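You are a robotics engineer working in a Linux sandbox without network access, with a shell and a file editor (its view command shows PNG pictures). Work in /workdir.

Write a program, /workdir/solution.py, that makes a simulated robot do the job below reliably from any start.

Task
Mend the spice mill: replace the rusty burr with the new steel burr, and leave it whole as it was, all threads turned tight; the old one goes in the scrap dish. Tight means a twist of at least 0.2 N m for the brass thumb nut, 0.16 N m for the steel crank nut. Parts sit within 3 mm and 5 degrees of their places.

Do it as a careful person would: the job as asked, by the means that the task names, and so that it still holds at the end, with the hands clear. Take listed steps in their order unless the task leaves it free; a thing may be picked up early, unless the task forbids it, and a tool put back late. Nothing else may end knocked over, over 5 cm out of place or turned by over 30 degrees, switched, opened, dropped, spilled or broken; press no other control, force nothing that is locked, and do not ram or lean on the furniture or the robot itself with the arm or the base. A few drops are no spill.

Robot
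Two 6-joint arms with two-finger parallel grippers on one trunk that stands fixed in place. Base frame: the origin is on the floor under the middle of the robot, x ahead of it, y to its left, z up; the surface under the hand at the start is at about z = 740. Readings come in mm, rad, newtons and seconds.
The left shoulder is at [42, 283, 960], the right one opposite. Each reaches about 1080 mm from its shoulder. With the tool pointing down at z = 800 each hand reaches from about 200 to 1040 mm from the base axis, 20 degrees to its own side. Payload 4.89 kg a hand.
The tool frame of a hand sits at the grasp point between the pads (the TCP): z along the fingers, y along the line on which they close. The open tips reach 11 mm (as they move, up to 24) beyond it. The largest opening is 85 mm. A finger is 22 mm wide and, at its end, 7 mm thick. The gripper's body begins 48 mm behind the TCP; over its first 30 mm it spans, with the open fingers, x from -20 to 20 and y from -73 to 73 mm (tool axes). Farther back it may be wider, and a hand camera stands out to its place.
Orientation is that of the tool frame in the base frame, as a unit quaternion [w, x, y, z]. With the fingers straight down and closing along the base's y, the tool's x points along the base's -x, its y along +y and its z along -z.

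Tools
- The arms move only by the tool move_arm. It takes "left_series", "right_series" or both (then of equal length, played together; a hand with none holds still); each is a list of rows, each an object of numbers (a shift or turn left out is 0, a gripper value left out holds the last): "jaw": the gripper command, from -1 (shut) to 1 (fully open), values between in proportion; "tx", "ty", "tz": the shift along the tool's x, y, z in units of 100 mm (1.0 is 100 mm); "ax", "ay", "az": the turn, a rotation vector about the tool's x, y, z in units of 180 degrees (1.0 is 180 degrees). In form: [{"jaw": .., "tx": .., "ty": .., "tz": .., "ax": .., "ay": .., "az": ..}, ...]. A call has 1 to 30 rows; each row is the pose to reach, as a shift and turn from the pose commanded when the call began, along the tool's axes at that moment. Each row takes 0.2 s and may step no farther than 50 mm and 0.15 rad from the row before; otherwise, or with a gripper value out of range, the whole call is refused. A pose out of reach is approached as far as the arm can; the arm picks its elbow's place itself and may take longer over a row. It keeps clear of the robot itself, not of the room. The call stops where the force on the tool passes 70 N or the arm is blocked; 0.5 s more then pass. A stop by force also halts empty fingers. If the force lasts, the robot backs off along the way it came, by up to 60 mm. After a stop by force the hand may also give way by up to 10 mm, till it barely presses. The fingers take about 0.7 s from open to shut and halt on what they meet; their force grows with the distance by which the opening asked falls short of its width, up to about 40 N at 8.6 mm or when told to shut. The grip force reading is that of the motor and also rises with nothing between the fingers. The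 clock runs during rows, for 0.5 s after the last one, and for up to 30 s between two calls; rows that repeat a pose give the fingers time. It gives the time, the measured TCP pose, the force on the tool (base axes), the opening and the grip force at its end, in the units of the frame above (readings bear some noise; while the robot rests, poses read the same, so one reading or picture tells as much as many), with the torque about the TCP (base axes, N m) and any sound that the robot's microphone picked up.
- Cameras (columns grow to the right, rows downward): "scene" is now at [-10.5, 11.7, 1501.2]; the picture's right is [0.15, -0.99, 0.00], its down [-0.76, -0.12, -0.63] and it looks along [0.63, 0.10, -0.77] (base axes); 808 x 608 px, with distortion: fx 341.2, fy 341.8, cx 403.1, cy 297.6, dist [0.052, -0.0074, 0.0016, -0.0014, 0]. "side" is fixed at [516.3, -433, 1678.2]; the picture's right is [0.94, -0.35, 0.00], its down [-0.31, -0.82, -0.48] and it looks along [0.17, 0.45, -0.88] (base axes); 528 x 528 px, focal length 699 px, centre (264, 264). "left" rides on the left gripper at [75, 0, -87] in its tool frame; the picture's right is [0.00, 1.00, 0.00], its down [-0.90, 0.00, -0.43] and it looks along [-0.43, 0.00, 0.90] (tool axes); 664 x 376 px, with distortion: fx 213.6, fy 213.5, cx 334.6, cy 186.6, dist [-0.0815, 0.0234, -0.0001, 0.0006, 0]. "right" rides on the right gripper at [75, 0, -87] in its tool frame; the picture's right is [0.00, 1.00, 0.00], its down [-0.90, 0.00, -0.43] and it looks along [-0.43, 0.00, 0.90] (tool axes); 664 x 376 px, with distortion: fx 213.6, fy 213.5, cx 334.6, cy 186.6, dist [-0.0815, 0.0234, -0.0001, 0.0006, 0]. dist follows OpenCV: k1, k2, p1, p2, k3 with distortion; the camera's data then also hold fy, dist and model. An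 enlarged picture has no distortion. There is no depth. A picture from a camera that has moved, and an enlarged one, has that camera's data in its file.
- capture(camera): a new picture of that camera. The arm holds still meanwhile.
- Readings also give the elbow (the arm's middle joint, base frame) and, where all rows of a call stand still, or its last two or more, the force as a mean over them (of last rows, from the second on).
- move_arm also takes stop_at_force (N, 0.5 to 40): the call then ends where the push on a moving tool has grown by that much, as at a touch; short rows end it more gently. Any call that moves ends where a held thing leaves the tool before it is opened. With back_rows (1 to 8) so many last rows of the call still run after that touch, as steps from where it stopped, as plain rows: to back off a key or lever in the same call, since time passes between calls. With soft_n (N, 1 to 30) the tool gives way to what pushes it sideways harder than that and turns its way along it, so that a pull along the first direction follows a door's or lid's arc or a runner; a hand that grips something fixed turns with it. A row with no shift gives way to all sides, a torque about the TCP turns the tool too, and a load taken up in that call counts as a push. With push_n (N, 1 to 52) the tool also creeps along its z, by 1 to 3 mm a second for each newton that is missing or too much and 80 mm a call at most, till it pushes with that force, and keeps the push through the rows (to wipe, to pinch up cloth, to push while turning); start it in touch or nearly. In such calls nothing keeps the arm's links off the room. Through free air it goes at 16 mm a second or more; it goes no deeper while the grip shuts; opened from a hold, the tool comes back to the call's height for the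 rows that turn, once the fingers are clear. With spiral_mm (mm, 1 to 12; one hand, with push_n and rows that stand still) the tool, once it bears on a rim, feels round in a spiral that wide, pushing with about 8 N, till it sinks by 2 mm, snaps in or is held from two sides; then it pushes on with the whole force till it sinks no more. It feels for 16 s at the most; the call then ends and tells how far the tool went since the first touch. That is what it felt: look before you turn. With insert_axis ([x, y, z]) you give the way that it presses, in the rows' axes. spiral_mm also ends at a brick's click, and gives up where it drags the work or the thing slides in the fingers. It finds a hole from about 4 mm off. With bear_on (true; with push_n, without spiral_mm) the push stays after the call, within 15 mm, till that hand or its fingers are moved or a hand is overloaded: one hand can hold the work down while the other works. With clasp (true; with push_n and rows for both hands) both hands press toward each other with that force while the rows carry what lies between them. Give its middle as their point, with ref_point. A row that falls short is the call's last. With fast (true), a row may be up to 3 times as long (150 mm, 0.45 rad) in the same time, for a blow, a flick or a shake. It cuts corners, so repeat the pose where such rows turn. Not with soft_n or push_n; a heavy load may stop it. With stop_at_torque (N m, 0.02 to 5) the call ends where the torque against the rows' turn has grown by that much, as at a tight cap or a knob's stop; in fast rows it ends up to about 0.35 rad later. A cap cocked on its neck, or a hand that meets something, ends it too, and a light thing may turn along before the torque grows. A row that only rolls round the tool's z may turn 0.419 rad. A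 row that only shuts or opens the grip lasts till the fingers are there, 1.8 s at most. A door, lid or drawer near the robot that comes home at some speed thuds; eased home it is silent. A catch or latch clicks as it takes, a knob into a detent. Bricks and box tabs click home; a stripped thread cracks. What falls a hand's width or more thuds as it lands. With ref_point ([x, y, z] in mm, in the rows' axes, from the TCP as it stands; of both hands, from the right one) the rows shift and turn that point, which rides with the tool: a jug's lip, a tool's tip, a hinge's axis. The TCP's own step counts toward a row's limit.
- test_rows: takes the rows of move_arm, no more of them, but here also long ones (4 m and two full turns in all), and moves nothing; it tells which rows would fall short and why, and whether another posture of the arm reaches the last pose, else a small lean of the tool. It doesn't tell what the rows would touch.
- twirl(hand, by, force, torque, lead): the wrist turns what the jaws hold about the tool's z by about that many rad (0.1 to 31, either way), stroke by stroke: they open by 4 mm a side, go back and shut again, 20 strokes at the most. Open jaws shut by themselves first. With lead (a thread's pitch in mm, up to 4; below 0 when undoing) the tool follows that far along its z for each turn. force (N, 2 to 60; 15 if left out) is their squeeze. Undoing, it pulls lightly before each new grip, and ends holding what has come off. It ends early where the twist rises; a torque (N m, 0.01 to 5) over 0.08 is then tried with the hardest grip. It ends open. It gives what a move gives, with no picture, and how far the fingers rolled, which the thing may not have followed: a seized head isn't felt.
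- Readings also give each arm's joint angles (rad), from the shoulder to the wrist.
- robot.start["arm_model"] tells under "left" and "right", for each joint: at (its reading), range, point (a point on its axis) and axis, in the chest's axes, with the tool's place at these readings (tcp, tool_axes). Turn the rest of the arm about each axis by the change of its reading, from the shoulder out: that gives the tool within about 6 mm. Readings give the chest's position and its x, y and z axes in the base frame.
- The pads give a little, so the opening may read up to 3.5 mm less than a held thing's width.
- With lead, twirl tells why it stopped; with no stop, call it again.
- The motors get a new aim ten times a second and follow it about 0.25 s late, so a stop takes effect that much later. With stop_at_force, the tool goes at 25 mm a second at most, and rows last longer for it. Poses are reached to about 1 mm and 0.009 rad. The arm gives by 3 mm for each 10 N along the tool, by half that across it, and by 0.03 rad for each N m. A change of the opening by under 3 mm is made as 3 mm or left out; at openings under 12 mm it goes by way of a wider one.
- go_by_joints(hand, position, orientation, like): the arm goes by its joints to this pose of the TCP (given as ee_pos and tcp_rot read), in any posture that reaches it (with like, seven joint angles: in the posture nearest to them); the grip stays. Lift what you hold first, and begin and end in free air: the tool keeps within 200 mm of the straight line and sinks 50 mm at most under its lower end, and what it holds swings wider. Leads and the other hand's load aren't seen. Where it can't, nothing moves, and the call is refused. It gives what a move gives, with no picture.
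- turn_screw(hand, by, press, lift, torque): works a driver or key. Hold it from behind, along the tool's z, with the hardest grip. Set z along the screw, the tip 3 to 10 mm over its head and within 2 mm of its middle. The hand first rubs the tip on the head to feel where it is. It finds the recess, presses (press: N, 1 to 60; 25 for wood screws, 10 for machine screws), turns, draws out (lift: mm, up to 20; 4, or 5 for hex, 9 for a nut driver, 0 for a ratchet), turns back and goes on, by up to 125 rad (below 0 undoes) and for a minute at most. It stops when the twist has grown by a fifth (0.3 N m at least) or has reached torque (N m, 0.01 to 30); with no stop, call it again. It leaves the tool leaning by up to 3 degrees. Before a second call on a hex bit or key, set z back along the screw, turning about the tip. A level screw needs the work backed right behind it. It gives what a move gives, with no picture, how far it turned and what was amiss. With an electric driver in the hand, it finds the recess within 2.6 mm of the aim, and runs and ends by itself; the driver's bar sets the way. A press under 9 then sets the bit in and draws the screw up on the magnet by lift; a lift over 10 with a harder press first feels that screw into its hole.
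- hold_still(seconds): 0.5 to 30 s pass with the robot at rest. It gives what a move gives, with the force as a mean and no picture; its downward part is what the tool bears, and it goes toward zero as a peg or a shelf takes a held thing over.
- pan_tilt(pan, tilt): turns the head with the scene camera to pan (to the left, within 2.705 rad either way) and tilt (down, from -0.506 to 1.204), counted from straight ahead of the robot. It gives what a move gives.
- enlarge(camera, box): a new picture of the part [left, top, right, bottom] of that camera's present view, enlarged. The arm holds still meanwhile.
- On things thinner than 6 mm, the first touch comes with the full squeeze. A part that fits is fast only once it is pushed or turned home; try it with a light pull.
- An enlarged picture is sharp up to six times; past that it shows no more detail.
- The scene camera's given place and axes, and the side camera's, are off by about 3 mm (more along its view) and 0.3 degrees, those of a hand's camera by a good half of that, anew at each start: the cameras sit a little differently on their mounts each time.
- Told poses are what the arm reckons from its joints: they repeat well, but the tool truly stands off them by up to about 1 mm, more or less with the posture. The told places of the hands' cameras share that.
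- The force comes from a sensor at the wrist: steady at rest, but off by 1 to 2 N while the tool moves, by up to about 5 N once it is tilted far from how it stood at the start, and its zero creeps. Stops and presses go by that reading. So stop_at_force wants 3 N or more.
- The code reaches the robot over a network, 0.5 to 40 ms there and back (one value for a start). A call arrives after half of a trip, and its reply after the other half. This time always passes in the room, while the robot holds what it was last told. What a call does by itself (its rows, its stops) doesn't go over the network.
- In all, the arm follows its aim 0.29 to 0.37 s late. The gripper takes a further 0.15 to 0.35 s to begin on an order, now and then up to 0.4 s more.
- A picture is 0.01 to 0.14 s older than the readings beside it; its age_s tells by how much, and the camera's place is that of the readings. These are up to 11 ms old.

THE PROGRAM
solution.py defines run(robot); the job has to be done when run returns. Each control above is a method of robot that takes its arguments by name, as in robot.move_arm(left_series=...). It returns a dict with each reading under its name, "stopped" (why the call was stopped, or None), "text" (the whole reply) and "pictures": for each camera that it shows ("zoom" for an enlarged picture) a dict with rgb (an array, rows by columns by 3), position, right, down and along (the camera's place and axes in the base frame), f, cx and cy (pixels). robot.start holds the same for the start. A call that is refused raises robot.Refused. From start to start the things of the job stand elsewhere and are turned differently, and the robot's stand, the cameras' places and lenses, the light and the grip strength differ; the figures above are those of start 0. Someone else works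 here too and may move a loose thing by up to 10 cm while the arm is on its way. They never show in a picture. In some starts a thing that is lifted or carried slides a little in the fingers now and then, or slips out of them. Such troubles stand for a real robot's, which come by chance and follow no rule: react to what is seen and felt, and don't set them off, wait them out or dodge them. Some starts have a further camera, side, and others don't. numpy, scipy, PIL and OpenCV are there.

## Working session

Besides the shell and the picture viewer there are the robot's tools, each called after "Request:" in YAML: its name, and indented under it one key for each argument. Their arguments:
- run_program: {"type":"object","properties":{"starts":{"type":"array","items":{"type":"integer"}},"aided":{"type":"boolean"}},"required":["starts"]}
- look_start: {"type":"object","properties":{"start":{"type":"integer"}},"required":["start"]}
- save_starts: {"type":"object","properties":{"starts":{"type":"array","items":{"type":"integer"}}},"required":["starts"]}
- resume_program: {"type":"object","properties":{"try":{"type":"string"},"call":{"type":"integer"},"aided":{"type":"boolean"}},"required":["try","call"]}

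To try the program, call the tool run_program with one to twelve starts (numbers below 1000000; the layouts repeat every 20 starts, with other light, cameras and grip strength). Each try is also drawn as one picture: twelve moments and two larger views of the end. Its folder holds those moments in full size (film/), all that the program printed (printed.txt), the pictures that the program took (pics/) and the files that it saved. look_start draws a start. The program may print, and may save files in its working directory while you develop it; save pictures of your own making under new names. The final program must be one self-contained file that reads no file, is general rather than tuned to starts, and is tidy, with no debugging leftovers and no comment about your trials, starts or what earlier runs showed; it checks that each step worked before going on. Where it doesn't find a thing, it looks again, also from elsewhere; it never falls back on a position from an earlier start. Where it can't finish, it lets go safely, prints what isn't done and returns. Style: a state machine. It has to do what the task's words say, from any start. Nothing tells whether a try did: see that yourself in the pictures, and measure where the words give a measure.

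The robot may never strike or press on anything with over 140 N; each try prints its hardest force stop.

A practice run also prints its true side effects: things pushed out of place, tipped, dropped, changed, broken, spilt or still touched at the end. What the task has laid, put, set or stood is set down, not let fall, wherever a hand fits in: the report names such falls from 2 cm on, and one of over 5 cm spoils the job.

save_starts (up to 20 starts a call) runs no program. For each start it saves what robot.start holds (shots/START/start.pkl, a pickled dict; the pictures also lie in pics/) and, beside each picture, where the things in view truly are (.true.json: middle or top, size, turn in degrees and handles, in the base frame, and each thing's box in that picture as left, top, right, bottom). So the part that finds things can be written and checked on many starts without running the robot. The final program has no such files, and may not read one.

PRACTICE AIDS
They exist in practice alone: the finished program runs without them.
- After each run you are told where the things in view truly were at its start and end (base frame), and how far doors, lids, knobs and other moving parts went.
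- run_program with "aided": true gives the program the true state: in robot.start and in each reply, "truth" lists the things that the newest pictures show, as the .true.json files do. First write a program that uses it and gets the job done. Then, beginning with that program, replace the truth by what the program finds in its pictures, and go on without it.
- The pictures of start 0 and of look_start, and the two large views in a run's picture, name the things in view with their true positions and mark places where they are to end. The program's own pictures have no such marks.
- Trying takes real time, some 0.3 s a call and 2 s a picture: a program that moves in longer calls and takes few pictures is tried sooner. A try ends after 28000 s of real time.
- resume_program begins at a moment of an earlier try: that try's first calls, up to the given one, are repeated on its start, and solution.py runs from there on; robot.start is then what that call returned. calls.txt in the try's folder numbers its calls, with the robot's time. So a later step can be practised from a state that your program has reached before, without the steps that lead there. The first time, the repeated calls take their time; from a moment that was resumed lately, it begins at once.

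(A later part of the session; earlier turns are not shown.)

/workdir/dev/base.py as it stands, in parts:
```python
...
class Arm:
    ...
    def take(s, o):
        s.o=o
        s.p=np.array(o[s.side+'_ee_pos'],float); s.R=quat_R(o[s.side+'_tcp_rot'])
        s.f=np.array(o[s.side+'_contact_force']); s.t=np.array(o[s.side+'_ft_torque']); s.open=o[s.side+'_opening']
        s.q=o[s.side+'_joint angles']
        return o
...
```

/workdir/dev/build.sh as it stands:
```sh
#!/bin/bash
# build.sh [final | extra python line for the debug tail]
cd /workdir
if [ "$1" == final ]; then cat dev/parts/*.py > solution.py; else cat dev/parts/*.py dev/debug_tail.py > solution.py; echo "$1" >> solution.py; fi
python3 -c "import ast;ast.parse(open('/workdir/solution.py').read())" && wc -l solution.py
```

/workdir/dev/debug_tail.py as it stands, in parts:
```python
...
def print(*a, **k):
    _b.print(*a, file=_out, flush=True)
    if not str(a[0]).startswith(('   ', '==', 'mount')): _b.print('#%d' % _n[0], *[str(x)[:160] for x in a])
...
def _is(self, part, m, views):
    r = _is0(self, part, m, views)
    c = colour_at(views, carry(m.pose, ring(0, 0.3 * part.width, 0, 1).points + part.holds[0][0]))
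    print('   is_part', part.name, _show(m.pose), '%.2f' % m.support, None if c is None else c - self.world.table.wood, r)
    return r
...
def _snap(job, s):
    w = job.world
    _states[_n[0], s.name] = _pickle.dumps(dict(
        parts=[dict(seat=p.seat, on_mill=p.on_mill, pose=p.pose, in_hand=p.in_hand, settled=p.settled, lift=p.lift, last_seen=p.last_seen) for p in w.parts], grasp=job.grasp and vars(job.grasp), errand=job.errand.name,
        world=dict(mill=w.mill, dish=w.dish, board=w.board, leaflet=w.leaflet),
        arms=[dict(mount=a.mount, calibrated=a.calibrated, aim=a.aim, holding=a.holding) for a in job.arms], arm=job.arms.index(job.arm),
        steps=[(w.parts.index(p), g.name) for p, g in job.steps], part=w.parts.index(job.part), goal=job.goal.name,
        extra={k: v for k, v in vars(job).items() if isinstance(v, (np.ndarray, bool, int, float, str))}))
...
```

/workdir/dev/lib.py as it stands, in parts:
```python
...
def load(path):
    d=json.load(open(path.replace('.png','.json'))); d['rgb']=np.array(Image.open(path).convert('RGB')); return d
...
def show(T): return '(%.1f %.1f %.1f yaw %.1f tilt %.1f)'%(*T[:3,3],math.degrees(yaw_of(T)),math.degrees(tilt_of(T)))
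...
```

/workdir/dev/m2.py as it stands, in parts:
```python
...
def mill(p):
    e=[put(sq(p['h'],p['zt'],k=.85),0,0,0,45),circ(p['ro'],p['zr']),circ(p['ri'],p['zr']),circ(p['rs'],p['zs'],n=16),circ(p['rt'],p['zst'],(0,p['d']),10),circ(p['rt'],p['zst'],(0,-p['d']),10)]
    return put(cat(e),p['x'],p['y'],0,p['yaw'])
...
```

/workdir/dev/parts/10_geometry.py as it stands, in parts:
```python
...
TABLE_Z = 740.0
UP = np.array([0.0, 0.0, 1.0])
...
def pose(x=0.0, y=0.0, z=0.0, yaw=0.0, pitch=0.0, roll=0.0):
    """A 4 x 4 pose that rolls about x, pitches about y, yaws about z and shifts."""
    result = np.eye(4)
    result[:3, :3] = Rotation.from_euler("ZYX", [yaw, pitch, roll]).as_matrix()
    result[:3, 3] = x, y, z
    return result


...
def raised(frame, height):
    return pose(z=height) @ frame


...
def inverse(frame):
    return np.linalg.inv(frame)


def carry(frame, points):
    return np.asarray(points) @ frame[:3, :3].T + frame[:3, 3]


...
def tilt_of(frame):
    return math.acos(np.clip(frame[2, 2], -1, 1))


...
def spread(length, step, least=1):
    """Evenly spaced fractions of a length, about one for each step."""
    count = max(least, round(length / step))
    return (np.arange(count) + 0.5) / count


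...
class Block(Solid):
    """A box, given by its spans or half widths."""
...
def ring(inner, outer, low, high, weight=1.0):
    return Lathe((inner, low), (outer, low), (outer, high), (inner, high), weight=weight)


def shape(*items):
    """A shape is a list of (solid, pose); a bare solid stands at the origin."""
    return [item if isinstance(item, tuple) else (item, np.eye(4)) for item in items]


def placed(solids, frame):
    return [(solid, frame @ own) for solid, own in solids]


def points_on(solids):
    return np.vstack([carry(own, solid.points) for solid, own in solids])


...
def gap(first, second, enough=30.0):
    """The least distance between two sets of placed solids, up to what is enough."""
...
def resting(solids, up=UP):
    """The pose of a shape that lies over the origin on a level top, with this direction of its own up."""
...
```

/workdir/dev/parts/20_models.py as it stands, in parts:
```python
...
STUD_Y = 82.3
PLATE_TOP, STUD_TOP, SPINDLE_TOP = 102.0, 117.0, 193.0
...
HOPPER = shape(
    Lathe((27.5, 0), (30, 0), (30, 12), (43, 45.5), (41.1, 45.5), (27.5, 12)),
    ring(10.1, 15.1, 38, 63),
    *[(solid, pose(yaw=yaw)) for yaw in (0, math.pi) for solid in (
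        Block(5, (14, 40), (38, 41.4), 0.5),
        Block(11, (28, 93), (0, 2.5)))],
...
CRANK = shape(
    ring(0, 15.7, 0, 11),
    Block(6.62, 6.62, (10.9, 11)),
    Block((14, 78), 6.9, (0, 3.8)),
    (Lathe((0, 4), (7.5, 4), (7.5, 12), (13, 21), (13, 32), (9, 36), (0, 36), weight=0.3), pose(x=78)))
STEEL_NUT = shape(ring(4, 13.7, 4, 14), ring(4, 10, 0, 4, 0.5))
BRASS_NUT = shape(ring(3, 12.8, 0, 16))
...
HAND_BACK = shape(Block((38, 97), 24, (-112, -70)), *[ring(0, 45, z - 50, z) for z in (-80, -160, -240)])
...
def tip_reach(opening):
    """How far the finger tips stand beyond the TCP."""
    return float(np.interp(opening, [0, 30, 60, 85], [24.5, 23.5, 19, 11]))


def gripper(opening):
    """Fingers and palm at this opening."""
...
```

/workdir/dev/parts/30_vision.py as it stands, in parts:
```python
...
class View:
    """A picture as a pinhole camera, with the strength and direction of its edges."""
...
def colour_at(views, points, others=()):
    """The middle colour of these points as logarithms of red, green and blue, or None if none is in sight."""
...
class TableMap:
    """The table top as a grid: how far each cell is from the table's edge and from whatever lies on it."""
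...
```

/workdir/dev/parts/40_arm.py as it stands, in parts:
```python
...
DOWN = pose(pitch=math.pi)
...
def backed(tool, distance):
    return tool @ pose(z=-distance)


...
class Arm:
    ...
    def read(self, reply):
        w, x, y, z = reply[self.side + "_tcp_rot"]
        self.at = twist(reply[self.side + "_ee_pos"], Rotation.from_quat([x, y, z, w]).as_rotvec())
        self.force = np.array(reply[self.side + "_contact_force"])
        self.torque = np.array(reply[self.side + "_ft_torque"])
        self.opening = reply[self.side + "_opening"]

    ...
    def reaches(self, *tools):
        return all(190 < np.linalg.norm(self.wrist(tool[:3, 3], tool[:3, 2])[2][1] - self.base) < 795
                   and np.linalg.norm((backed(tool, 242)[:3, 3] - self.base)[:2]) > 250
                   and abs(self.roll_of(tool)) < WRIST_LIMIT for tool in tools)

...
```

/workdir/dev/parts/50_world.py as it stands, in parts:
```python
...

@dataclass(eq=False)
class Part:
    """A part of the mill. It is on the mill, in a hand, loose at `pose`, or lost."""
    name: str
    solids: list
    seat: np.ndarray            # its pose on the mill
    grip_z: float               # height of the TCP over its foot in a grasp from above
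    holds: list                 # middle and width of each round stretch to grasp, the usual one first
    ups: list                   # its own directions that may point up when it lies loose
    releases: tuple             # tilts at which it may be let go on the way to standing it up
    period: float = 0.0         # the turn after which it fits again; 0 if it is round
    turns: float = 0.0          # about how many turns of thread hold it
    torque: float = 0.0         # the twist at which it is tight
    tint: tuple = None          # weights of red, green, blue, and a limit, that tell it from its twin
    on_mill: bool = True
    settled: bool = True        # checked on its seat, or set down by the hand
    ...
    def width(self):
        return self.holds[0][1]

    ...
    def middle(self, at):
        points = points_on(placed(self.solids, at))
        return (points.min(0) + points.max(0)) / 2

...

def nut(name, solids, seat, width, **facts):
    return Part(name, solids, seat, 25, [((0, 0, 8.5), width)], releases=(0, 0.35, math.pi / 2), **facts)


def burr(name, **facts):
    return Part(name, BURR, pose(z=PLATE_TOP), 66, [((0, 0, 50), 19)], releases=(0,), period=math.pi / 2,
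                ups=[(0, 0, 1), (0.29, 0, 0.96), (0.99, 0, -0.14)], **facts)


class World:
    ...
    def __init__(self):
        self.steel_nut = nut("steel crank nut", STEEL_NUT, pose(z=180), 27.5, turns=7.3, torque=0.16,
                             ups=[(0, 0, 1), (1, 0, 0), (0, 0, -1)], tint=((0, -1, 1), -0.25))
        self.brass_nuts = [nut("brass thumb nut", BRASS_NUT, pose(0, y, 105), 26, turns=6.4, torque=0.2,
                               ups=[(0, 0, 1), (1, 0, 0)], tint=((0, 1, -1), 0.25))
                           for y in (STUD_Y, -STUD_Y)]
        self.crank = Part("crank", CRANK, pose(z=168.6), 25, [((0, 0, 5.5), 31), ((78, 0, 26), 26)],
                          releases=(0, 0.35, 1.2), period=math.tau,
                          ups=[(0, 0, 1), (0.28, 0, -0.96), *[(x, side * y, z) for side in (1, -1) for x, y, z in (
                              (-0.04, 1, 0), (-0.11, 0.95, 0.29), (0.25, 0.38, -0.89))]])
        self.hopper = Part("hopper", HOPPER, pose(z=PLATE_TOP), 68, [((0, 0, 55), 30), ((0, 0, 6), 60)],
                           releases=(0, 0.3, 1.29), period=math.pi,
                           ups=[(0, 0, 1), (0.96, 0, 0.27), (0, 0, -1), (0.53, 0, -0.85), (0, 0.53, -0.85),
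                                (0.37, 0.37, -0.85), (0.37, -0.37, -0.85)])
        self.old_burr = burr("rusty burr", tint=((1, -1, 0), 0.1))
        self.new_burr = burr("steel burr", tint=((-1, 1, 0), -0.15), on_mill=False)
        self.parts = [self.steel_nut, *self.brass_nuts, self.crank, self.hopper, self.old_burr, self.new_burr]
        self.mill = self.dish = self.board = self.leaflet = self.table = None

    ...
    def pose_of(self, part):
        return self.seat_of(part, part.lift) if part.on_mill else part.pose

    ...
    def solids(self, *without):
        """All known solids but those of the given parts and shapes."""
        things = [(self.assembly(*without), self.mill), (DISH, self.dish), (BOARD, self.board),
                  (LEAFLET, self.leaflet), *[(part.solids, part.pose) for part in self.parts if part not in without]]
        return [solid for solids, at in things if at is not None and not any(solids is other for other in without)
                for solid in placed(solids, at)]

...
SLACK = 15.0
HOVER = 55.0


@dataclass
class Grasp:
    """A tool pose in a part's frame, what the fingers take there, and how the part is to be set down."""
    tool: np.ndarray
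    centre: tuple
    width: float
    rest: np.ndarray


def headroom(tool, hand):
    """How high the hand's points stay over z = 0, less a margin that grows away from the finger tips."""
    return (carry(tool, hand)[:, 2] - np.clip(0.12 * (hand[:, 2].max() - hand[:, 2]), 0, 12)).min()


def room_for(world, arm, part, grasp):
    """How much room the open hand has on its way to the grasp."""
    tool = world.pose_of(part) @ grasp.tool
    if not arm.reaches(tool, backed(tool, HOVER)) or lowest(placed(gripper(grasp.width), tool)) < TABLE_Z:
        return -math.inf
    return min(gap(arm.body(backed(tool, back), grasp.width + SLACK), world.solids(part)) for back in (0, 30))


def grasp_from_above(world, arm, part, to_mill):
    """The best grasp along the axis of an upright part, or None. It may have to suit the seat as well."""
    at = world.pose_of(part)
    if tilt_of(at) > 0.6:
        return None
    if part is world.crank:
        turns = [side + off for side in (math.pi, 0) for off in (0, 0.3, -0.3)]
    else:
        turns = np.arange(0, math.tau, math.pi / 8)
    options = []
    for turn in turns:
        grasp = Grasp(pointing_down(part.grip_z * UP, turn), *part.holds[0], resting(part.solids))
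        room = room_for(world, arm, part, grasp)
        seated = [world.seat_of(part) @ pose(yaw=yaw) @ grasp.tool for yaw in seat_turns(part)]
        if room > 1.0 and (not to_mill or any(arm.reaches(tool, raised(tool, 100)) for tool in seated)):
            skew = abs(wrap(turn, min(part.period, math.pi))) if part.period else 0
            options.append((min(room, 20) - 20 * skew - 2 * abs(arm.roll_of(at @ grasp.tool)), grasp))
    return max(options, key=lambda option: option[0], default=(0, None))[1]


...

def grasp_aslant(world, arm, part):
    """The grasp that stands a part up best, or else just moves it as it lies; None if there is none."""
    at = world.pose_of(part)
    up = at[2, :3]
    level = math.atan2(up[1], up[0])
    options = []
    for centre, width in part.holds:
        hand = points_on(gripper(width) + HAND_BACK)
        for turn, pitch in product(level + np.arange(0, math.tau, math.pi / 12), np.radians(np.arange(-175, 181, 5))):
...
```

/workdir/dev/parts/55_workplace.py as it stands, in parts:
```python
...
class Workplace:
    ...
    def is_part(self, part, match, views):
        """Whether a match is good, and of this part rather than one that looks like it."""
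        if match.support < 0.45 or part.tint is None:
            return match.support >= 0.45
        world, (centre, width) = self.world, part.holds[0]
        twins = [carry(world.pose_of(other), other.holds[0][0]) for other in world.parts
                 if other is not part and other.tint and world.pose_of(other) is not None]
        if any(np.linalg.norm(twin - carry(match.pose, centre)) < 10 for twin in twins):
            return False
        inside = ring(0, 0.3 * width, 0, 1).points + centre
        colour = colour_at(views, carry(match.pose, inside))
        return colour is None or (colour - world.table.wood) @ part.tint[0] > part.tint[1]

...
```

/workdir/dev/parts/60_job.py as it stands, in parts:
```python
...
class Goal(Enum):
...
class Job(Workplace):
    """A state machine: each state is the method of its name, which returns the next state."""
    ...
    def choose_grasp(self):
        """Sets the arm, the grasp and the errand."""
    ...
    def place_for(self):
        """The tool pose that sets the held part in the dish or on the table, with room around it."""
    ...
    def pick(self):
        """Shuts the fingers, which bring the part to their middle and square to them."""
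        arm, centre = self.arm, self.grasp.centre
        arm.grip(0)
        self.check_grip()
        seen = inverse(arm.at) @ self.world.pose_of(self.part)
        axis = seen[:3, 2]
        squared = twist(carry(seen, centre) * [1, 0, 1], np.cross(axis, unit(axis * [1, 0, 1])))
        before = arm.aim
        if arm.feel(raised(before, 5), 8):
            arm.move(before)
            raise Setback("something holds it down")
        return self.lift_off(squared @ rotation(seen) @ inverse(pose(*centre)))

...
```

```bash
cd /workdir && cat >> dev/lib.py <<'E'
def dbg(run): return pickle.load(open(f'/workdir/runs/{run}/debug.pkl','rb'))
def pic_path(run,n,d=None):
    d=d or dbg(run); fs=[f for f in sorted(glob.glob(f'/workdir/runs/{run}/pics/*.png'),key=lambda f:int(os.path.basename(f).split('_')[0])) if not os.path.basename(f).startswith('000') and 'scene' not in f]
    return fs[sorted(d['looks']).index(n)]
def view_of(run,n,d=None):
    d=d or dbg(run); side,at,op=d['looks'][n]
    last=pickle.loads(list(d['states'].values())[-1]); mount=last['arms'][side=='right']['mount']
    return View(load(pic_path(run,n,d)),mount,placed(gripper(op),at))
class FakeRobot:
    def __init__(s,start): s.start=start
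    class Refused(Exception): pass
def job_at(run,key=None):
    d=dbg(run); job=Job(FakeRobot(d['start'])); w=job.world
    st=pickle.loads(d['states'][key] if key else list(d['states'].values())[-1])
    for p,v in zip(w.parts,st['parts']): vars(p).update(v)
    vars(w).update(st['world']); w.table=TableMap(View(d['start']['pictures']['scene']),w.mill[:3,3],w.solids()) if 'clutter' not in d['table'] else TableMap.__new__(TableMap)
    if 'clutter' in d['table']: vars(w.table).update(d['table']); w.table.clutter=shape(*[Block(*zip(l,h)) for l,h in w.table.clutter])
    for a,v in zip(job.arms,st['arms']): vars(a).update(v)
    job.part=w.parts[st['part']]; job.goal=Goal[st['goal']]; job.arm=job.arms[st['arm']]
    if st.get('grasp'): job.grasp=Grasp(**st['grasp']); job.errand=Goal[st['errand']]
    return job
E
cat > dev/t9.py <<'E'
from lib import *
for n in (0,2,3):
    run=f'016_start{n}'; d=dbg(run); wood=d['table']['wood']
    out={}
    for name,start,P,sup,pics,m in d['log']:
        if name in('BURR','BRASS_NUT','STEEL_NUT') and P[2,3]<760 and pics[0]>0:
            c,wd={'BURR':((0,0,50),19),'BRASS_NUT':((0,0,8.5),26),'STEEL_NUT':((0,0,8.5),27.5)}[name]
            for k in pics:
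                col=colour_at([view_of(run,k,d)],carry(P,ring(0,.3*wd,0,1).points+c))-wood
                out.setdefault(name+('_old' if 743<P[2,3]<745 and name=='BURR' else ''),[]).append('%.2f/%.2f/%.1f'%(col[0]-col[1],col[1]-col[2],col[1]))
    for k,v in out.items(): print(n,k,*v)
job=job_at('016_start0',(150,'FIND')); w=job.world
for a in job.arms: a.calibrated=True
job.use=lambda arm:setattr(job,'arm',arm)
for part,ups in ((w.new_burr,[0,1,2]),(w.steel_nut,[0,1,2]),(w.brass_nuts[0],[1]),(w.crank,[0,1,2,3,4]),(w.hopper,[0,1,2,3])):
  keep=part.pose
  for u in ups:
    for yaw in (0.3,2.5):
        part.pose=pose(*keep[:2,3],740,yaw)@resting(part.solids,np.array(part.ups[u])); job.part=part; job.goal=Goal.MILL
        t=time.time()
        try: job.choose_grasp()
        except Setback as e: print(part.name,u,e); continue
        g=job.grasp; tool=part.pose@g.tool; t1=time.time()-t
        P=part.pose; part.pose=None; part.in_hand=inverse(g.tool); job.errand0=job.errand; job.errand=Goal.TABLE
        try: pl=show(job.place_for()@DOWN)
        except Setback as e: pl=e
        part.in_hand=None
        print(part.name[:9],u,'tilt %.0f'%math.degrees(tilt_of(P)),job.arm.side,job.errand0.name,'w',g.width,'lean %.0f'%math.degrees(tilt_of(tool@DOWN)),'depth %.0f'%(tip_reach(g.width)-np.linalg.norm(g.tool[:3,3]-g.centre)),'-> tilt %.0f'%math.degrees(tilt_of(g.rest)),pl,'%.1fs %.1fs'%(t1,time.time()-t-t1))
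  part.pose=keep
E
cd dev && python3 t9.py
```

```text
0 BURR -0.11/-0.27/0.0 -0.04/-0.10/-0.2 -0.20/-0.41/0.0 -0.01/-0.17/-0.2
0 STEEL_NUT -0.29/-0.35/0.3 -0.28/-0.35/0.4
0 BRASS_NUT -0.07/0.45/-0.0 -0.07/0.47/-0.1 -0.03/0.50/-0.1 -0.04/0.48/-0.0
0 BURR_old 0.14/-0.10/-0.8
2 BURR -0.08/-0.36/-0.3 -0.10/-0.42/-0.4 -0.30/-0.40/-0.1 -0.12/-0.26/-0.4
2 STEEL_NUT -0.26/-0.36/0.2 -0.23/-0.35/0.2
2 BRASS_NUT -0.03/0.47/-0.2 -0.04/0.47/-0.2 0.01/0.49/-0.2 0.02/0.48/-0.2
2 BURR_old 0.19/-0.12/-0.8
3 BURR -0.03/-0.33/-0.4 -0.21/-0.41/-0.4 -0.31/-0.39/-0.2 -0.14/-0.23/-0.4
3 STEEL_NUT -0.29/-0.33/0.1 -0.28/-0.34/0.2
3 BRASS_NUT -0.06/0.47/-0.2 -0.05/0.50/-0.2 -0.02/0.51/-0.1 -0.03/0.52/-0.1
3 BURR_old 0.13/-0.12/-0.8
steel bur 0 tilt 0 left MILL w 19 lean 0 depth 8 -> tilt 0 (565.2 300.0 806.0 yaw -11.2 tilt 0.0) 0.3s 0.1s
steel bur 0 tilt 0 left MILL w 19 lean 0 depth 8 -> tilt 0 (564.8 300.0 806.0 yaw -11.3 tilt 0.0) 0.3s 0.1s
steel bur 1 tilt 17 left MILL w 19 lean 17 depth 8 -> tilt 0 (565.2 300.0 806.0 yaw -11.2 tilt 0.0) 0.3s 0.1s
steel bur 1 tilt 17 left MILL w 19 lean 17 depth 8 -> tilt 0 (564.8 300.0 806.0 yaw -11.3 tilt 0.0) 0.3s 0.1s
steel bur 2 tilt 98 left TABLE w 19 lean 33 depth 5 -> tilt 0 (579.3 309.6 798.0 yaw 33.7 tilt 65.0) 0.1s 0.2s
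steel bur 2 tilt 98 left TABLE w 19 lean 33 depth 5 -> tilt 0 (579.3 309.6 798.0 yaw 33.7 tilt 65.0) 0.1s 0.2s
steel cra 0 tilt 0 left MILL w 27.5 lean 0 depth 7 -> tilt 0 (520.0 -165.0 765.0 yaw -56.2 tilt 0.0) 0.3s 2.5s
steel cra 0 tilt 0 left MILL w 27.5 lean 0 depth 7 -> tilt 0 (520.0 -165.0 765.0 yaw -56.3 tilt 0.0) 0.3s 2.5s
steel cra 1 tilt 90 left TABLE w 27.5 lean 50 depth 5 -> tilt 0 (450.1 -113.4 762.7 yaw -33.7 tilt 40.0) 0.1s 1.9s
steel cra 1 tilt 90 left TABLE w 27.5 lean 30 depth 5 -> tilt 20 (478.1 -137.4 765.7 yaw 11.3 tilt 39.9) 0.2s 1.9s
steel cra 2 tilt 180 left TABLE w 27.5 lean 0 depth 3 -> tilt 180 (520.0 -165.0 766.1 yaw -56.2 tilt 0.0) 0.3s 2.6s
steel cra 2 tilt 180 left TABLE w 27.5 lean 0 depth 3 -> tilt 180 (520.0 -165.0 766.1 yaw -56.2 tilt 0.0) 0.3s 3.3s
brass thu 1 tilt 90 left TABLE w 26 lean 55 depth 3 -> tilt 0 (478.1 287.4 765.4 yaw -11.3 tilt 35.0) 0.2s 0.2s
brass thu 1 tilt 90 left TABLE w 26 lean 55 depth 3 -> tilt 0 (478.1 287.4 765.4 yaw -11.3 tilt 35.0) 0.2s 0.1s
crank 0 tilt 0 left MILL w 31 lean 0 depth 4 -> tilt 0 (484.1 -238.7 765.0 yaw -56.2 tilt 0.0) 0.2s 0.1s
crank 0 tilt 0 left MILL w 31 lean 0 depth 4 -> tilt 0 (525.9 -301.3 765.0 yaw -56.3 tilt 0.0) 0.1s 0.1s
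crank 1 tilt 164 left TABLE w 31 lean 1 depth 8 -> tilt 164 (526.9 -302.8 765.1 yaw -56.2 tilt 1.3) 1.0s 0.1s
crank 1 tilt 164 left TABLE w 31 lean 1 depth 8 -> tilt 164 (483.1 -237.2 765.1 yaw -56.3 tilt 1.3) 0.9s 0.1s
crank 2 tilt 90 left TABLE w 26 lean 0 depth 11 -> tilt 20 (476.9 -240.6 773.1 yaw -144.0 tilt 69.9) 0.3s 0.1s
crank 2 tilt 90 left TABLE w 26 lean 20 depth 8 -> tilt 0 (470.7 -245.1 771.3 yaw -144.0 tilt 70.0) 0.3s 0.1s
crank 3 tilt 73 left TABLE w 26 lean 3 depth 11 -> tilt 0 (473.5 -244.1 770.3 yaw -139.6 tilt 70.0) 0.3s 0.1s
crank 3 tilt 73 left TABLE w 26 lean 23 depth 8 -> tilt 0 (473.4 -244.2 776.0 yaw -139.6 tilt 50.0) 0.4s 0.1s
crank 4 tilt 153 left TABLE w 26 lean 11 depth 8 -> tilt 69 (472.9 -246.6 790.6 yaw -142.1 tilt 76.2) 0.5s 0.1s
crank 4 tilt 153 left TABLE w 26 lean 11 depth 8 -> tilt 69 (472.9 -246.6 790.6 yaw -142.1 tilt 76.2) 0.5s 0.1s
hopper 0 tilt 0 left MILL w 30 lean 0 depth 10 -> tilt 0 (850.1 330.0 808.0 yaw -33.8 tilt 0.0) 0.3s 0.3s
hopper 0 tilt 0 left MILL w 30 lean 0 depth 10 -> tilt 0 (849.9 330.0 808.0 yaw -33.8 tilt 0.0) 0.3s 0.3s
hopper 1 tilt 74 right TABLE w 30 lean 54 depth 11 -> tilt 0 (613.6 -347.4 806.7 yaw -33.8 tilt 20.0) 2.2s 0.1s
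hopper 1 tilt 74 left TABLE w 30 lean 54 depth 11 -> tilt 0 (846.4 332.4 806.7 yaw 146.2 tilt 20.0) 0.5s 0.4s
hopper 2 tilt 180 left TABLE w 60 lean 0 depth 11 -> tilt 180 (819.9 300.0 805.0 yaw -56.2 tilt 0.0) 1.6s 0.1s
hopper 2 tilt 180 left TABLE w 60 lean 0 depth 11 -> tilt 180 (819.9 300.0 805.0 yaw -56.2 tilt 0.0) 1.7s 0.1s
hopper 3 no hand has room to grasp it
hopper 3 no hand has room to grasp it
```

```bash
cd /workdir && python3 - <<'E'
p='/workdir/dev/parts/50_world.py'; s=open(p).read()
s=s.replace('''@dataclass(eq=False)
class Part:''','''@dataclass
class Hold:
    """A round stretch of a part, along its z, that the fingers can take."""
    centre: tuple
    width: float
    length: float


@dataclass(eq=False)
class Part:''')
s=s.replace("    holds: list                 # middle and width of each round stretch to grasp, the usual one first","    holds: list                 # the usual one first")
s=s.replace("return self.holds[0][1]","return self.holds[0].width")
s=s.replace('''def nut(name, solids, seat, width, **facts):
    return Part(name, solids, seat, 25, [((0, 0, 8.5), width)], releases=(0, 0.35, math.pi / 2), **facts)''','''def nut(name, solids, seat, rim, **facts):
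    return Part(name, solids, seat, 25, [rim], releases=(0, 0.35, math.pi / 2), **facts)''')
s=s.replace("[((0, 0, 50), 19)]","[Hold((0, 0, 48), 19, 36)]")
a=s.index("        self.steel_nut = nut("); b=s.index("        self.parts = [")
s=s[:a]+'''        self.steel_nut = nut("steel crank nut", STEEL_NUT, pose(z=180), Hold((0, 0, 9), 27.5, 10), turns=7.3,
                             torque=0.16, ups=[(0, 0, 1), (1, 0, 0), (0, 0, -1)], tint=((0, -1, 1), -0.2))
        self.brass_nuts = [nut("brass thumb nut", BRASS_NUT, pose(0, y, 105), Hold((0, 0, 8), 26, 16), turns=6.4,
                               torque=0.2, ups=[(0, 0, 1), (1, 0, 0)], tint=((0, 1, -1), 0.2))
                           for y in (STUD_Y, -STUD_Y)]
        self.crank = Part("crank", CRANK, pose(z=168.6), 25, [Hold((0, 0, 5.5), 31, 11), Hold((78, 0, 26), 26, 11)],
                          releases=(0, 0.35, 1.2), period=math.tau,
                          ups=[(0, 0, 1), (0.28, 0, -0.96), *[(x, side * y, z) for side in (1, -1) for x, y, z in (
                              (-0.04, 1, 0), (-0.11, 0.95, 0.29), (0.25, 0.38, -0.89))]])
        self.hopper = Part("hopper", HOPPER, pose(z=PLATE_TOP), 68,
                           [Hold((0, 0, 54), 30, 18), Hold((0, 0, 6), 60, 12)], releases=(0, 0.3, 1.29),
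                           period=math.pi, ups=[(0, 0, 1), (0.96, 0, 0.27), (0, 0, -1), (0.53, 0, -0.85),
                                                (0, 0.53, -0.85), (0.37, 0.37, -0.85), (0.37, -0.37, -0.85)])
        self.old_burr = burr("rusty burr", tint=((1, -1.3, 0), 0.2))
        self.new_burr = burr("steel burr", tint=((-1, 1.3, 0), -0.28), on_mill=False)
'''+s[b:]
s=s.replace('''    tool: np.ndarray
    centre: tuple
    width: float
    rest: np.ndarray
''','''    tool: np.ndarray
    hold: Hold
    rest: np.ndarray

    @property
    def width(self):
        return self.hold.width
''')
s=s.replace("*part.holds[0], resting","part.holds[0], resting")
a=s.index("def grasp_aslant")
s=s[:a]+'''def slanted_tools(part, at):
    """Tool poses round each hold of a part, in its frame, as deep as the table allows, each with its flaws."""
    up = at[2, :3]
    turns = math.atan2(up[1], up[0]) + np.arange(0, math.tau, math.pi / 12)
    for hold in part.holds:
        hand, tip = points_on(gripper(hold.width) + HAND_BACK), tip_reach(hold.width)
        axis = hold.centre + np.outer(spread(hold.length, 1.0) - 0.5, hold.length * UP)
        for turn, pitch in product(turns, np.radians(np.arange(-175, 181, 5))):
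            frame = pose(*hold.centre, turn, pitch) @ DOWN
            sideways, steepness = abs(up @ frame[:3, 1]), -up @ frame[:3, 2]
            if sideways > 0.3 or steepness < STEEP:
                continue
            for shift in (-9, -4.5, 0, 4.5, 9):
                tool = frame @ pose(x=shift, z=-tip)
                deepest = min((headroom(raised(at @ tool, -TABLE_Z), hand) - 1.5) / steepness, 11)
                for depth in (deepest, deepest - 4):
                    x, _, z = carry(inverse(backed(tool, -depth)), axis).T
                    contact = np.clip(np.minimum(11 - np.abs(x), tip - z) / 3, 0, 1).sum()
                    if depth > 0 and contact > 4:
                        flaws = 20 * sideways + 30 * (1 - steepness) ** 2 - min(contact, 16) - 0.3 * depth
                        yield hold, hand, backed(tool, -depth), flaws


def grasp_aslant(world, arm, part):
    """The grasp that stands a part up best, or else just moves it as it lies; None if there is none."""
    at = world.pose_of(part)
    as_it_lies, upright = resting(part.solids, at[2, :3]), part.middle(resting(part.solids))[2]
    options, rests = [], {}
    for hold, hand, tool, flaws in slanted_tools(part, at):
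        options.append((flaws + 100, Grasp(tool, hold, as_it_lies)))
        bearing = round(math.atan2(-tool[1, 2], -tool[0, 2]), 2)
        for tilt in part.releases:
            if tilt > max(tilt_of(at) - 0.7, 0):
                continue
            if (bearing, tilt) not in rests:
                rest = resting(part.solids, pose(yaw=bearing, pitch=tilt)[:3, 2])
                rests[bearing, tilt] = rest, (part.middle(rest)[2] - upright) * (part.radius > 50)
            rest, fall = rests[bearing, tilt]
            steepness = -(rest @ tool)[2, 2]
            short = max(-headroom(rest @ tool, hand), 0) if steepness > STEEP and fall < 18 else math.inf
            if short < 5:
                flaws_there = 25 * tilt + fall + short + 30 * (1 - steepness) ** 2
                options.append((flaws + flaws_there, Grasp(tool, hold, rest)))
    for _, grasp in sorted(options, key=lambda option: option[0]):
        fingers = placed(gripper(grasp.width + 4) + gripper(grasp.width + SLACK), grasp.tool)
        if (arm.reaches(at @ grasp.tool) and gap(fingers, part.solids, 2) > 0.5
                and room_for(world, arm, part, grasp) > 1.5):
            return grasp
    return None
'''
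s=s.replace("HOVER = 55.0\n","HOVER = 55.0\nSTEEP = math.cos(math.radians(64))\n")
open(p,'w').write(s)
p='/workdir/dev/parts/55_workplace.py'; s=open(p).read()
s=s.replace('''        world, (centre, width) = self.world, part.holds[0]
        twins = [carry(world.pose_of(other), other.holds[0][0]) for other in world.parts''','''        world, centre = self.world, part.holds[0].centre
        twins = [carry(world.pose_of(other), other.holds[0].centre) for other in world.parts''')
s=s.replace("ring(0, 0.3 * width, 0, 1)","ring(0, 0.3 * part.width, 0, 1)")
open(p,'w').write(s)
p='/workdir/dev/parts/60_job.py'; s=open(p).read()
s=s.replace("*part.holds[0], resting","part.holds[0], resting").replace("self.grasp.centre","self.grasp.hold.centre")
open(p,'w').write(s)
p='/workdir/dev/debug_tail.py'; s=open(p).read()
s=s.replace("part.holds[0][0]","part.holds[0].centre")
s=s.replace("grasp=job.grasp and vars(job.grasp)","grasp=job.grasp and (job.grasp.tool, vars(job.grasp.hold), job.grasp.rest)").replace("Grasp(**st['grasp'])","Grasp(st['grasp'][0], Hold(**st['grasp'][1]), st['grasp'][2])")
open(p,'w').write(s)
p='/workdir/dev/lib.py'; s=open(p).read()
s=s.replace("Grasp(**st['grasp'])","Grasp(st['grasp'][0], Hold(**st['grasp'][1]), st['grasp'][2])")
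open(p,'w').write(s)
p='/workdir/dev/t9.py'; s=open(p).read()
s="from lib import *\n"+s[s.index("job=job_at"):]
s=s.replace("'depth %.0f'%(tip_reach(g.width)-np.linalg.norm(g.tool[:3,3]-g.centre))","'at',(carry(inverse(g.tool),g.hold.centre)-[0,0,tip_reach(g.width)])[::2].round()").replace("(0.3,2.5)","(2.5,)").replace("[0,1,2]","[1,2]").replace("[0,1,2,3,4]","[1,2,3,4]").replace("[0,1,2,3]","[1,2,3]")
open(p,'w').write(s)
E
cd dev && python3 t9.py
```

```text
steel bur 1 tilt 17 left MILL w 19 lean 17 at [ 0. -6.] -> tilt 0 (564.8 300.0 806.0 yaw -11.3 tilt 0.0) 0.4s 0.1s
steel bur 2 tilt 98 left TABLE w 19 lean 48 at [ -9. -11.] -> tilt 0 (816.9 315.5 789.4 yaw -78.8 tilt 50.0) 0.2s 0.6s
steel cra 1 tilt 90 left TABLE w 27.5 lean 30 at [ 0. -7.] -> tilt 20 (479.7 -137.1 764.4 yaw 11.3 tilt 39.9) 0.3s 2.5s
steel cra 2 tilt 180 left TABLE w 27.5 lean 55 at [-9. -3.] -> tilt 90 (503.3 -138.3 765.2 yaw 11.3 tilt 35.0) 0.6s 0.9s
brass thu 1 tilt 90 left TABLE w 26 lean 30 at [-0. -7.] -> tilt 20 (479.1 282.8 764.9 yaw 11.3 tilt 39.9) 0.2s 0.1s
crank 1 tilt 164 left TABLE w 26 lean 57 at [-4. -1.] -> tilt 69 (478.2 -301.9 793.0 yaw -18.9 tilt 51.2) 1.3s 0.2s
crank 2 tilt 90 left TABLE w 26 lean 42 at [ 4. -4.] -> tilt 0 (471.4 -250.2 775.0 yaw -129.0 tilt 50.0) 2.5s 0.1s
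crank 3 tilt 73 left TABLE w 26 lean 23 at [  5. -11.] -> tilt 0 (472.8 -244.7 770.9 yaw -139.6 tilt 50.0) 1.4s 0.1s
crank 4 tilt 153 left TABLE w 26 lean 29 at [ 4. -8.] -> tilt 69 (472.5 -246.9 792.1 yaw -142.2 tilt 56.2) 0.8s 0.1s
hopper 1 tilt 74 left TABLE w 30 lean 29 at [ -4. -11.] -> tilt 0 (845.2 333.2 806.0 yaw 146.2 tilt 45.0) 0.8s 0.4s
hopper 2 tilt 180 left TABLE w 60 lean 0 at [  5. -11.] -> tilt 180 (822.4 296.2 805.0 yaw -56.2 tilt 0.0) 5.9s 0.2s
hopper 3 no hand has room to grasp it
```

```bash
cd /workdir && sed -i 's/min(contact, 16)/min(contact, 24)/' dev/parts/50_world.py && dev/build.sh && nproc
```

```text
1908 solution.py
2
```

Request:
run_program:
  starts: [1,5,6,7]

```text
start 1: the program ran to its end; ended at 800 s after 342 calls; force stops 0; side effects: none; picture: runs/017_start1/film.png
truly, at the start (base frame, mm): wooden spice mill middle [551.0, 7.0, 836.0], turned -146.0 degrees; steel burr middle [755.0, 264.0, 778.0], turned 161.0 degrees; copper hopper middle [551.0, 7.0, 873.0], turned -101.0 degrees; mill crank middle [512.0, 14.0, 925.0], turned 169.0 degrees; brass thumb nut middle [566.0, 87.0, 853.0], turned -146.0 degrees; brass thumb nut middle [536.0, -74.0, 853.0], turned -146.0 degrees; steel crank nut middle [551.0, 7.0, 927.0], turned -146.0 degrees; rusty burr middle [551.0, 7.0, 880.0], turned 169.0 degrees; spice scrap top [715.0, -249.0, 744.0], turned -78.0 degrees; spice mill drawer middle [537.0, 27.0, 774.0], slid to 0.0 (shut 0.0, open 70.0); spare part board middle [677.0, 257.0, 750.0], turned -91.0 degrees; spice mill leaflet middle [927.0, 38.0, 873.0], turned -100.0 degrees
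truly, at the end (base frame, mm): wooden spice mill middle [551.0, 8.0, 836.0], turned -146.0 degrees; steel burr middle [552.0, 8.0, 880.0], turned 169.0 degrees; copper hopper middle [551.0, 9.0, 873.0], turned -102.0 degrees; mill crank middle [514.0, 16.0, 925.0], turned 169.0 degrees; brass thumb nut middle [567.0, 89.0, 853.0], turned 149.0 degrees; brass thumb nut middle [536.0, -72.0, 853.0], turned 159.0 degrees; steel crank nut middle [551.0, 8.0, 927.0], turned 171.0 degrees; rusty burr middle [718.0, -249.0, 782.0], turned 164.0 degrees; spice scrap top [715.0, -249.0, 744.0], turned -78.0 degrees
truly, parts that move: spice mill drawer slides from 0 (shut) to 70 (open) mm: 0 at the start, 0 to 0 on the way, 0 at the end
#342 The mill is mended.
#342 END real 800s sim 800s

start 5: the program ran to its end; ended at 832 s after 361 calls; force stops 0; side effects: none; picture: runs/017_start5/film.png
truly, at the start (base frame, mm): wooden spice mill middle [531.0, 49.0, 836.0], turned -66.0 degrees; steel burr middle [686.0, 282.0, 782.0], turned -130.0 degrees; copper hopper middle [531.0, 49.0, 873.0], turned -21.0 degrees; mill crank middle [517.0, 13.0, 925.0], turned -111.0 degrees; brass thumb nut middle [454.0, 79.0, 853.0], turned -66.0 degrees; brass thumb nut middle [607.0, 20.0, 853.0], turned -66.0 degrees; steel crank nut middle [531.0, 49.0, 927.0], turned -66.0 degrees; rusty burr middle [531.0, 49.0, 880.0], turned -111.0 degrees; spice scrap top [649.0, -164.0, 744.0], turned -125.0 degrees; spare part board middle [687.0, 358.0, 750.0], turned -103.0 degrees; striped t-shirt middle [724.0, 626.0, 771.0], its own corners (two of the hem, then the upper outer ends) [[758.0, 598.0, 742.0], [700.0, 609.0, 741.0], [638.0, 594.0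, 741.0], [772.0, 663.0, 741.0]], the middle of its top edge [660.0, 645.0, 759.0], 20% lying open; scrap dish middle [649.0, -164.0, 752.0], turned -125.0 degrees
truly, at the end (base frame, mm): wooden spice mill middle [530.0, 48.0, 836.0], turned -66.0 degrees; steel burr middle [531.0, 47.0, 880.0], turned -111.0 degrees; copper hopper middle [530.0, 48.0, 873.0], turned -21.0 degrees; mill crank middle [517.0, 11.0, 925.0], turned -111.0 degrees; brass thumb nut middle [454.0, 77.0, 853.0], turned -109.0 degrees; brass thumb nut middle [607.0, 18.0, 853.0], turned -106.0 degrees; steel crank nut middle [530.0, 48.0, 927.0], turned 165.0 degrees; rusty burr middle [647.0, -169.0, 782.0], turned -132.0 degrees; spice scrap top [649.0, -164.0, 744.0], turned -125.0 degrees
truly, parts that move: spice mill drawer slides from 0 (shut) to 70 (open) mm: 0 at the start, 0 to 0 on the way, 0 at the end
#146 rusty burr: it slipped out of the fingers
#168 rusty burr: something holds it down
#361 The mill is mended.
#361 END real 831s sim 832s

start 6: the program ran to its end; ended at 985 s after 453 calls; force stops 0; side effects: none; picture: runs/017_start6/film.png
truly, at the start (base frame, mm): wooden spice mill middle [434.0, 55.0, 836.0], turned -124.0 degrees; steel burr middle [707.0, 353.0, 753.0], turned -100.0 degrees; copper hopper middle [434.0, 55.0, 873.0], turned -79.0 degrees; mill crank middle [396.0, 47.0, 925.0], turned -169.0 degrees; brass thumb nut middle [418.0, 135.0, 853.0], turned -124.0 degrees; brass thumb nut middle [450.0, -26.0, 853.0], turned -124.0 degrees; steel crank nut middle [434.0, 55.0, 927.0], turned -124.0 degrees; rusty burr middle [434.0, 55.0, 880.0], turned -169.0 degrees; spice scrap top [600.0, -157.0, 744.0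], turned -68.0 degrees; spare part board middle [599.0, 405.0, 750.0], turned -94.0 degrees; scrap dish middle [600.0, -157.0, 752.0], turned -68.0 degrees; spice mill leaflet middle [843.0, 150.0, 873.0], turned -95.0 degrees
truly, at the end (base frame, mm): wooden spice mill middle [434.0, 56.0, 836.0], turned -124.0 degrees; steel burr middle [434.0, 56.0, 880.0], turned 102.0 degrees; copper hopper middle [434.0, 56.0, 873.0], turned -79.0 degrees; mill crank middle [396.0, 48.0, 925.0], turned -169.0 degrees; brass thumb nut middle [418.0, 137.0, 853.0], turned 12.0 degrees; brass thumb nut middle [450.0, -24.0, 853.0], turned 120.0 degrees; steel crank nut middle [434.0, 56.0, 927.0], turned 149.0 degrees; rusty burr middle [602.0, -157.0, 782.0], turned 169.0 degrees; spice scrap top [600.0, -157.0, 744.0], turned -68.0 degrees; striped t-shirt middle [674.0, 676.0, 771.0], its own corners (two of the hem, then the upper outer ends) [[708.0, 648.0, 742.0], [650.0, 659.0, 741.0], [588.0, 644.0, 741.0], [722.0, 713.0, 741.0]], the middle of its top edge [610.0, 695.0, 759.0], 20% lying open
truly, parts that move: spice mill drawer slides from 0 (shut) to 70 (open) mm: 0 at the start, 0 to 0 on the way, 0 at the end
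#286 brass thumb nut: it can't be brought to its seat in this grasp
#453 The mill is mended.
#453 END real 985s sim 985s

start 7: the program ran to its end; ended at 789 s after 332 calls; force stops 0; side effects: none; picture: runs/017_start7/film.png
truly, at the start (base frame, mm): wooden spice mill middle [477.0, 116.0, 836.0], turned -151.0 degrees; steel burr middle [681.0, 408.0, 786.0], turned -46.0 degrees; copper hopper middle [477.0, 116.0, 873.0], turned -106.0 degrees; mill crank middle [440.0, 127.0, 925.0], turned 164.0 degrees; brass thumb nut middle [500.0, 195.0, 853.0], turned -151.0 degrees; brass thumb nut middle [454.0, 37.0, 853.0], turned -151.0 degrees; steel crank nut middle [477.0, 116.0, 927.0], turned -151.0 degrees; rusty burr middle [477.0, 116.0, 880.0], turned 164.0 degrees; spice scrap top [683.0, -100.0, 744.0], turned -86.0 degrees; spare part board middle [640.0, 427.0, 750.0], turned -102.0 degrees; striped t-shirt middle [724.0, 726.0, 771.0], its own corners (two of the hem, then the upper outer ends) [[758.0, 698.0, 742.0], [700.0, 709.0, 741.0], [638.0, 694.0, 741.0], [772.0, 763.0, 741.0]], the middle of its top edge [660.0, 745.0, 759.0], 20% lying open
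truly, at the end (base frame, mm): wooden spice mill middle [475.0, 116.0, 836.0], turned -153.0 degrees; steel burr middle [476.0, 116.0, 880.0], turned -109.0 degrees; copper hopper middle [475.0, 116.0, 873.0], turned -108.0 degrees; mill crank middle [439.0, 129.0, 925.0], turned 161.0 degrees; brass thumb nut middle [500.0, 195.0, 853.0], turned -174.0 degrees; brass thumb nut middle [450.0, 38.0, 853.0], turned 132.0 degrees; steel crank nut middle [475.0, 116.0, 927.0], turned 109.0 degrees; rusty burr middle [685.0, -101.0, 782.0], turned 153.0 degrees; spice scrap top [683.0, -100.0, 744.0], turned -86.0 degrees
truly, parts that move: spice mill drawer slides from 0 (shut) to 70 (open) mm: 0 at the start, 0 to 0 on the way, 0 at the end
#332 The mill is mended.
#332 END real 789s sim 789s
```

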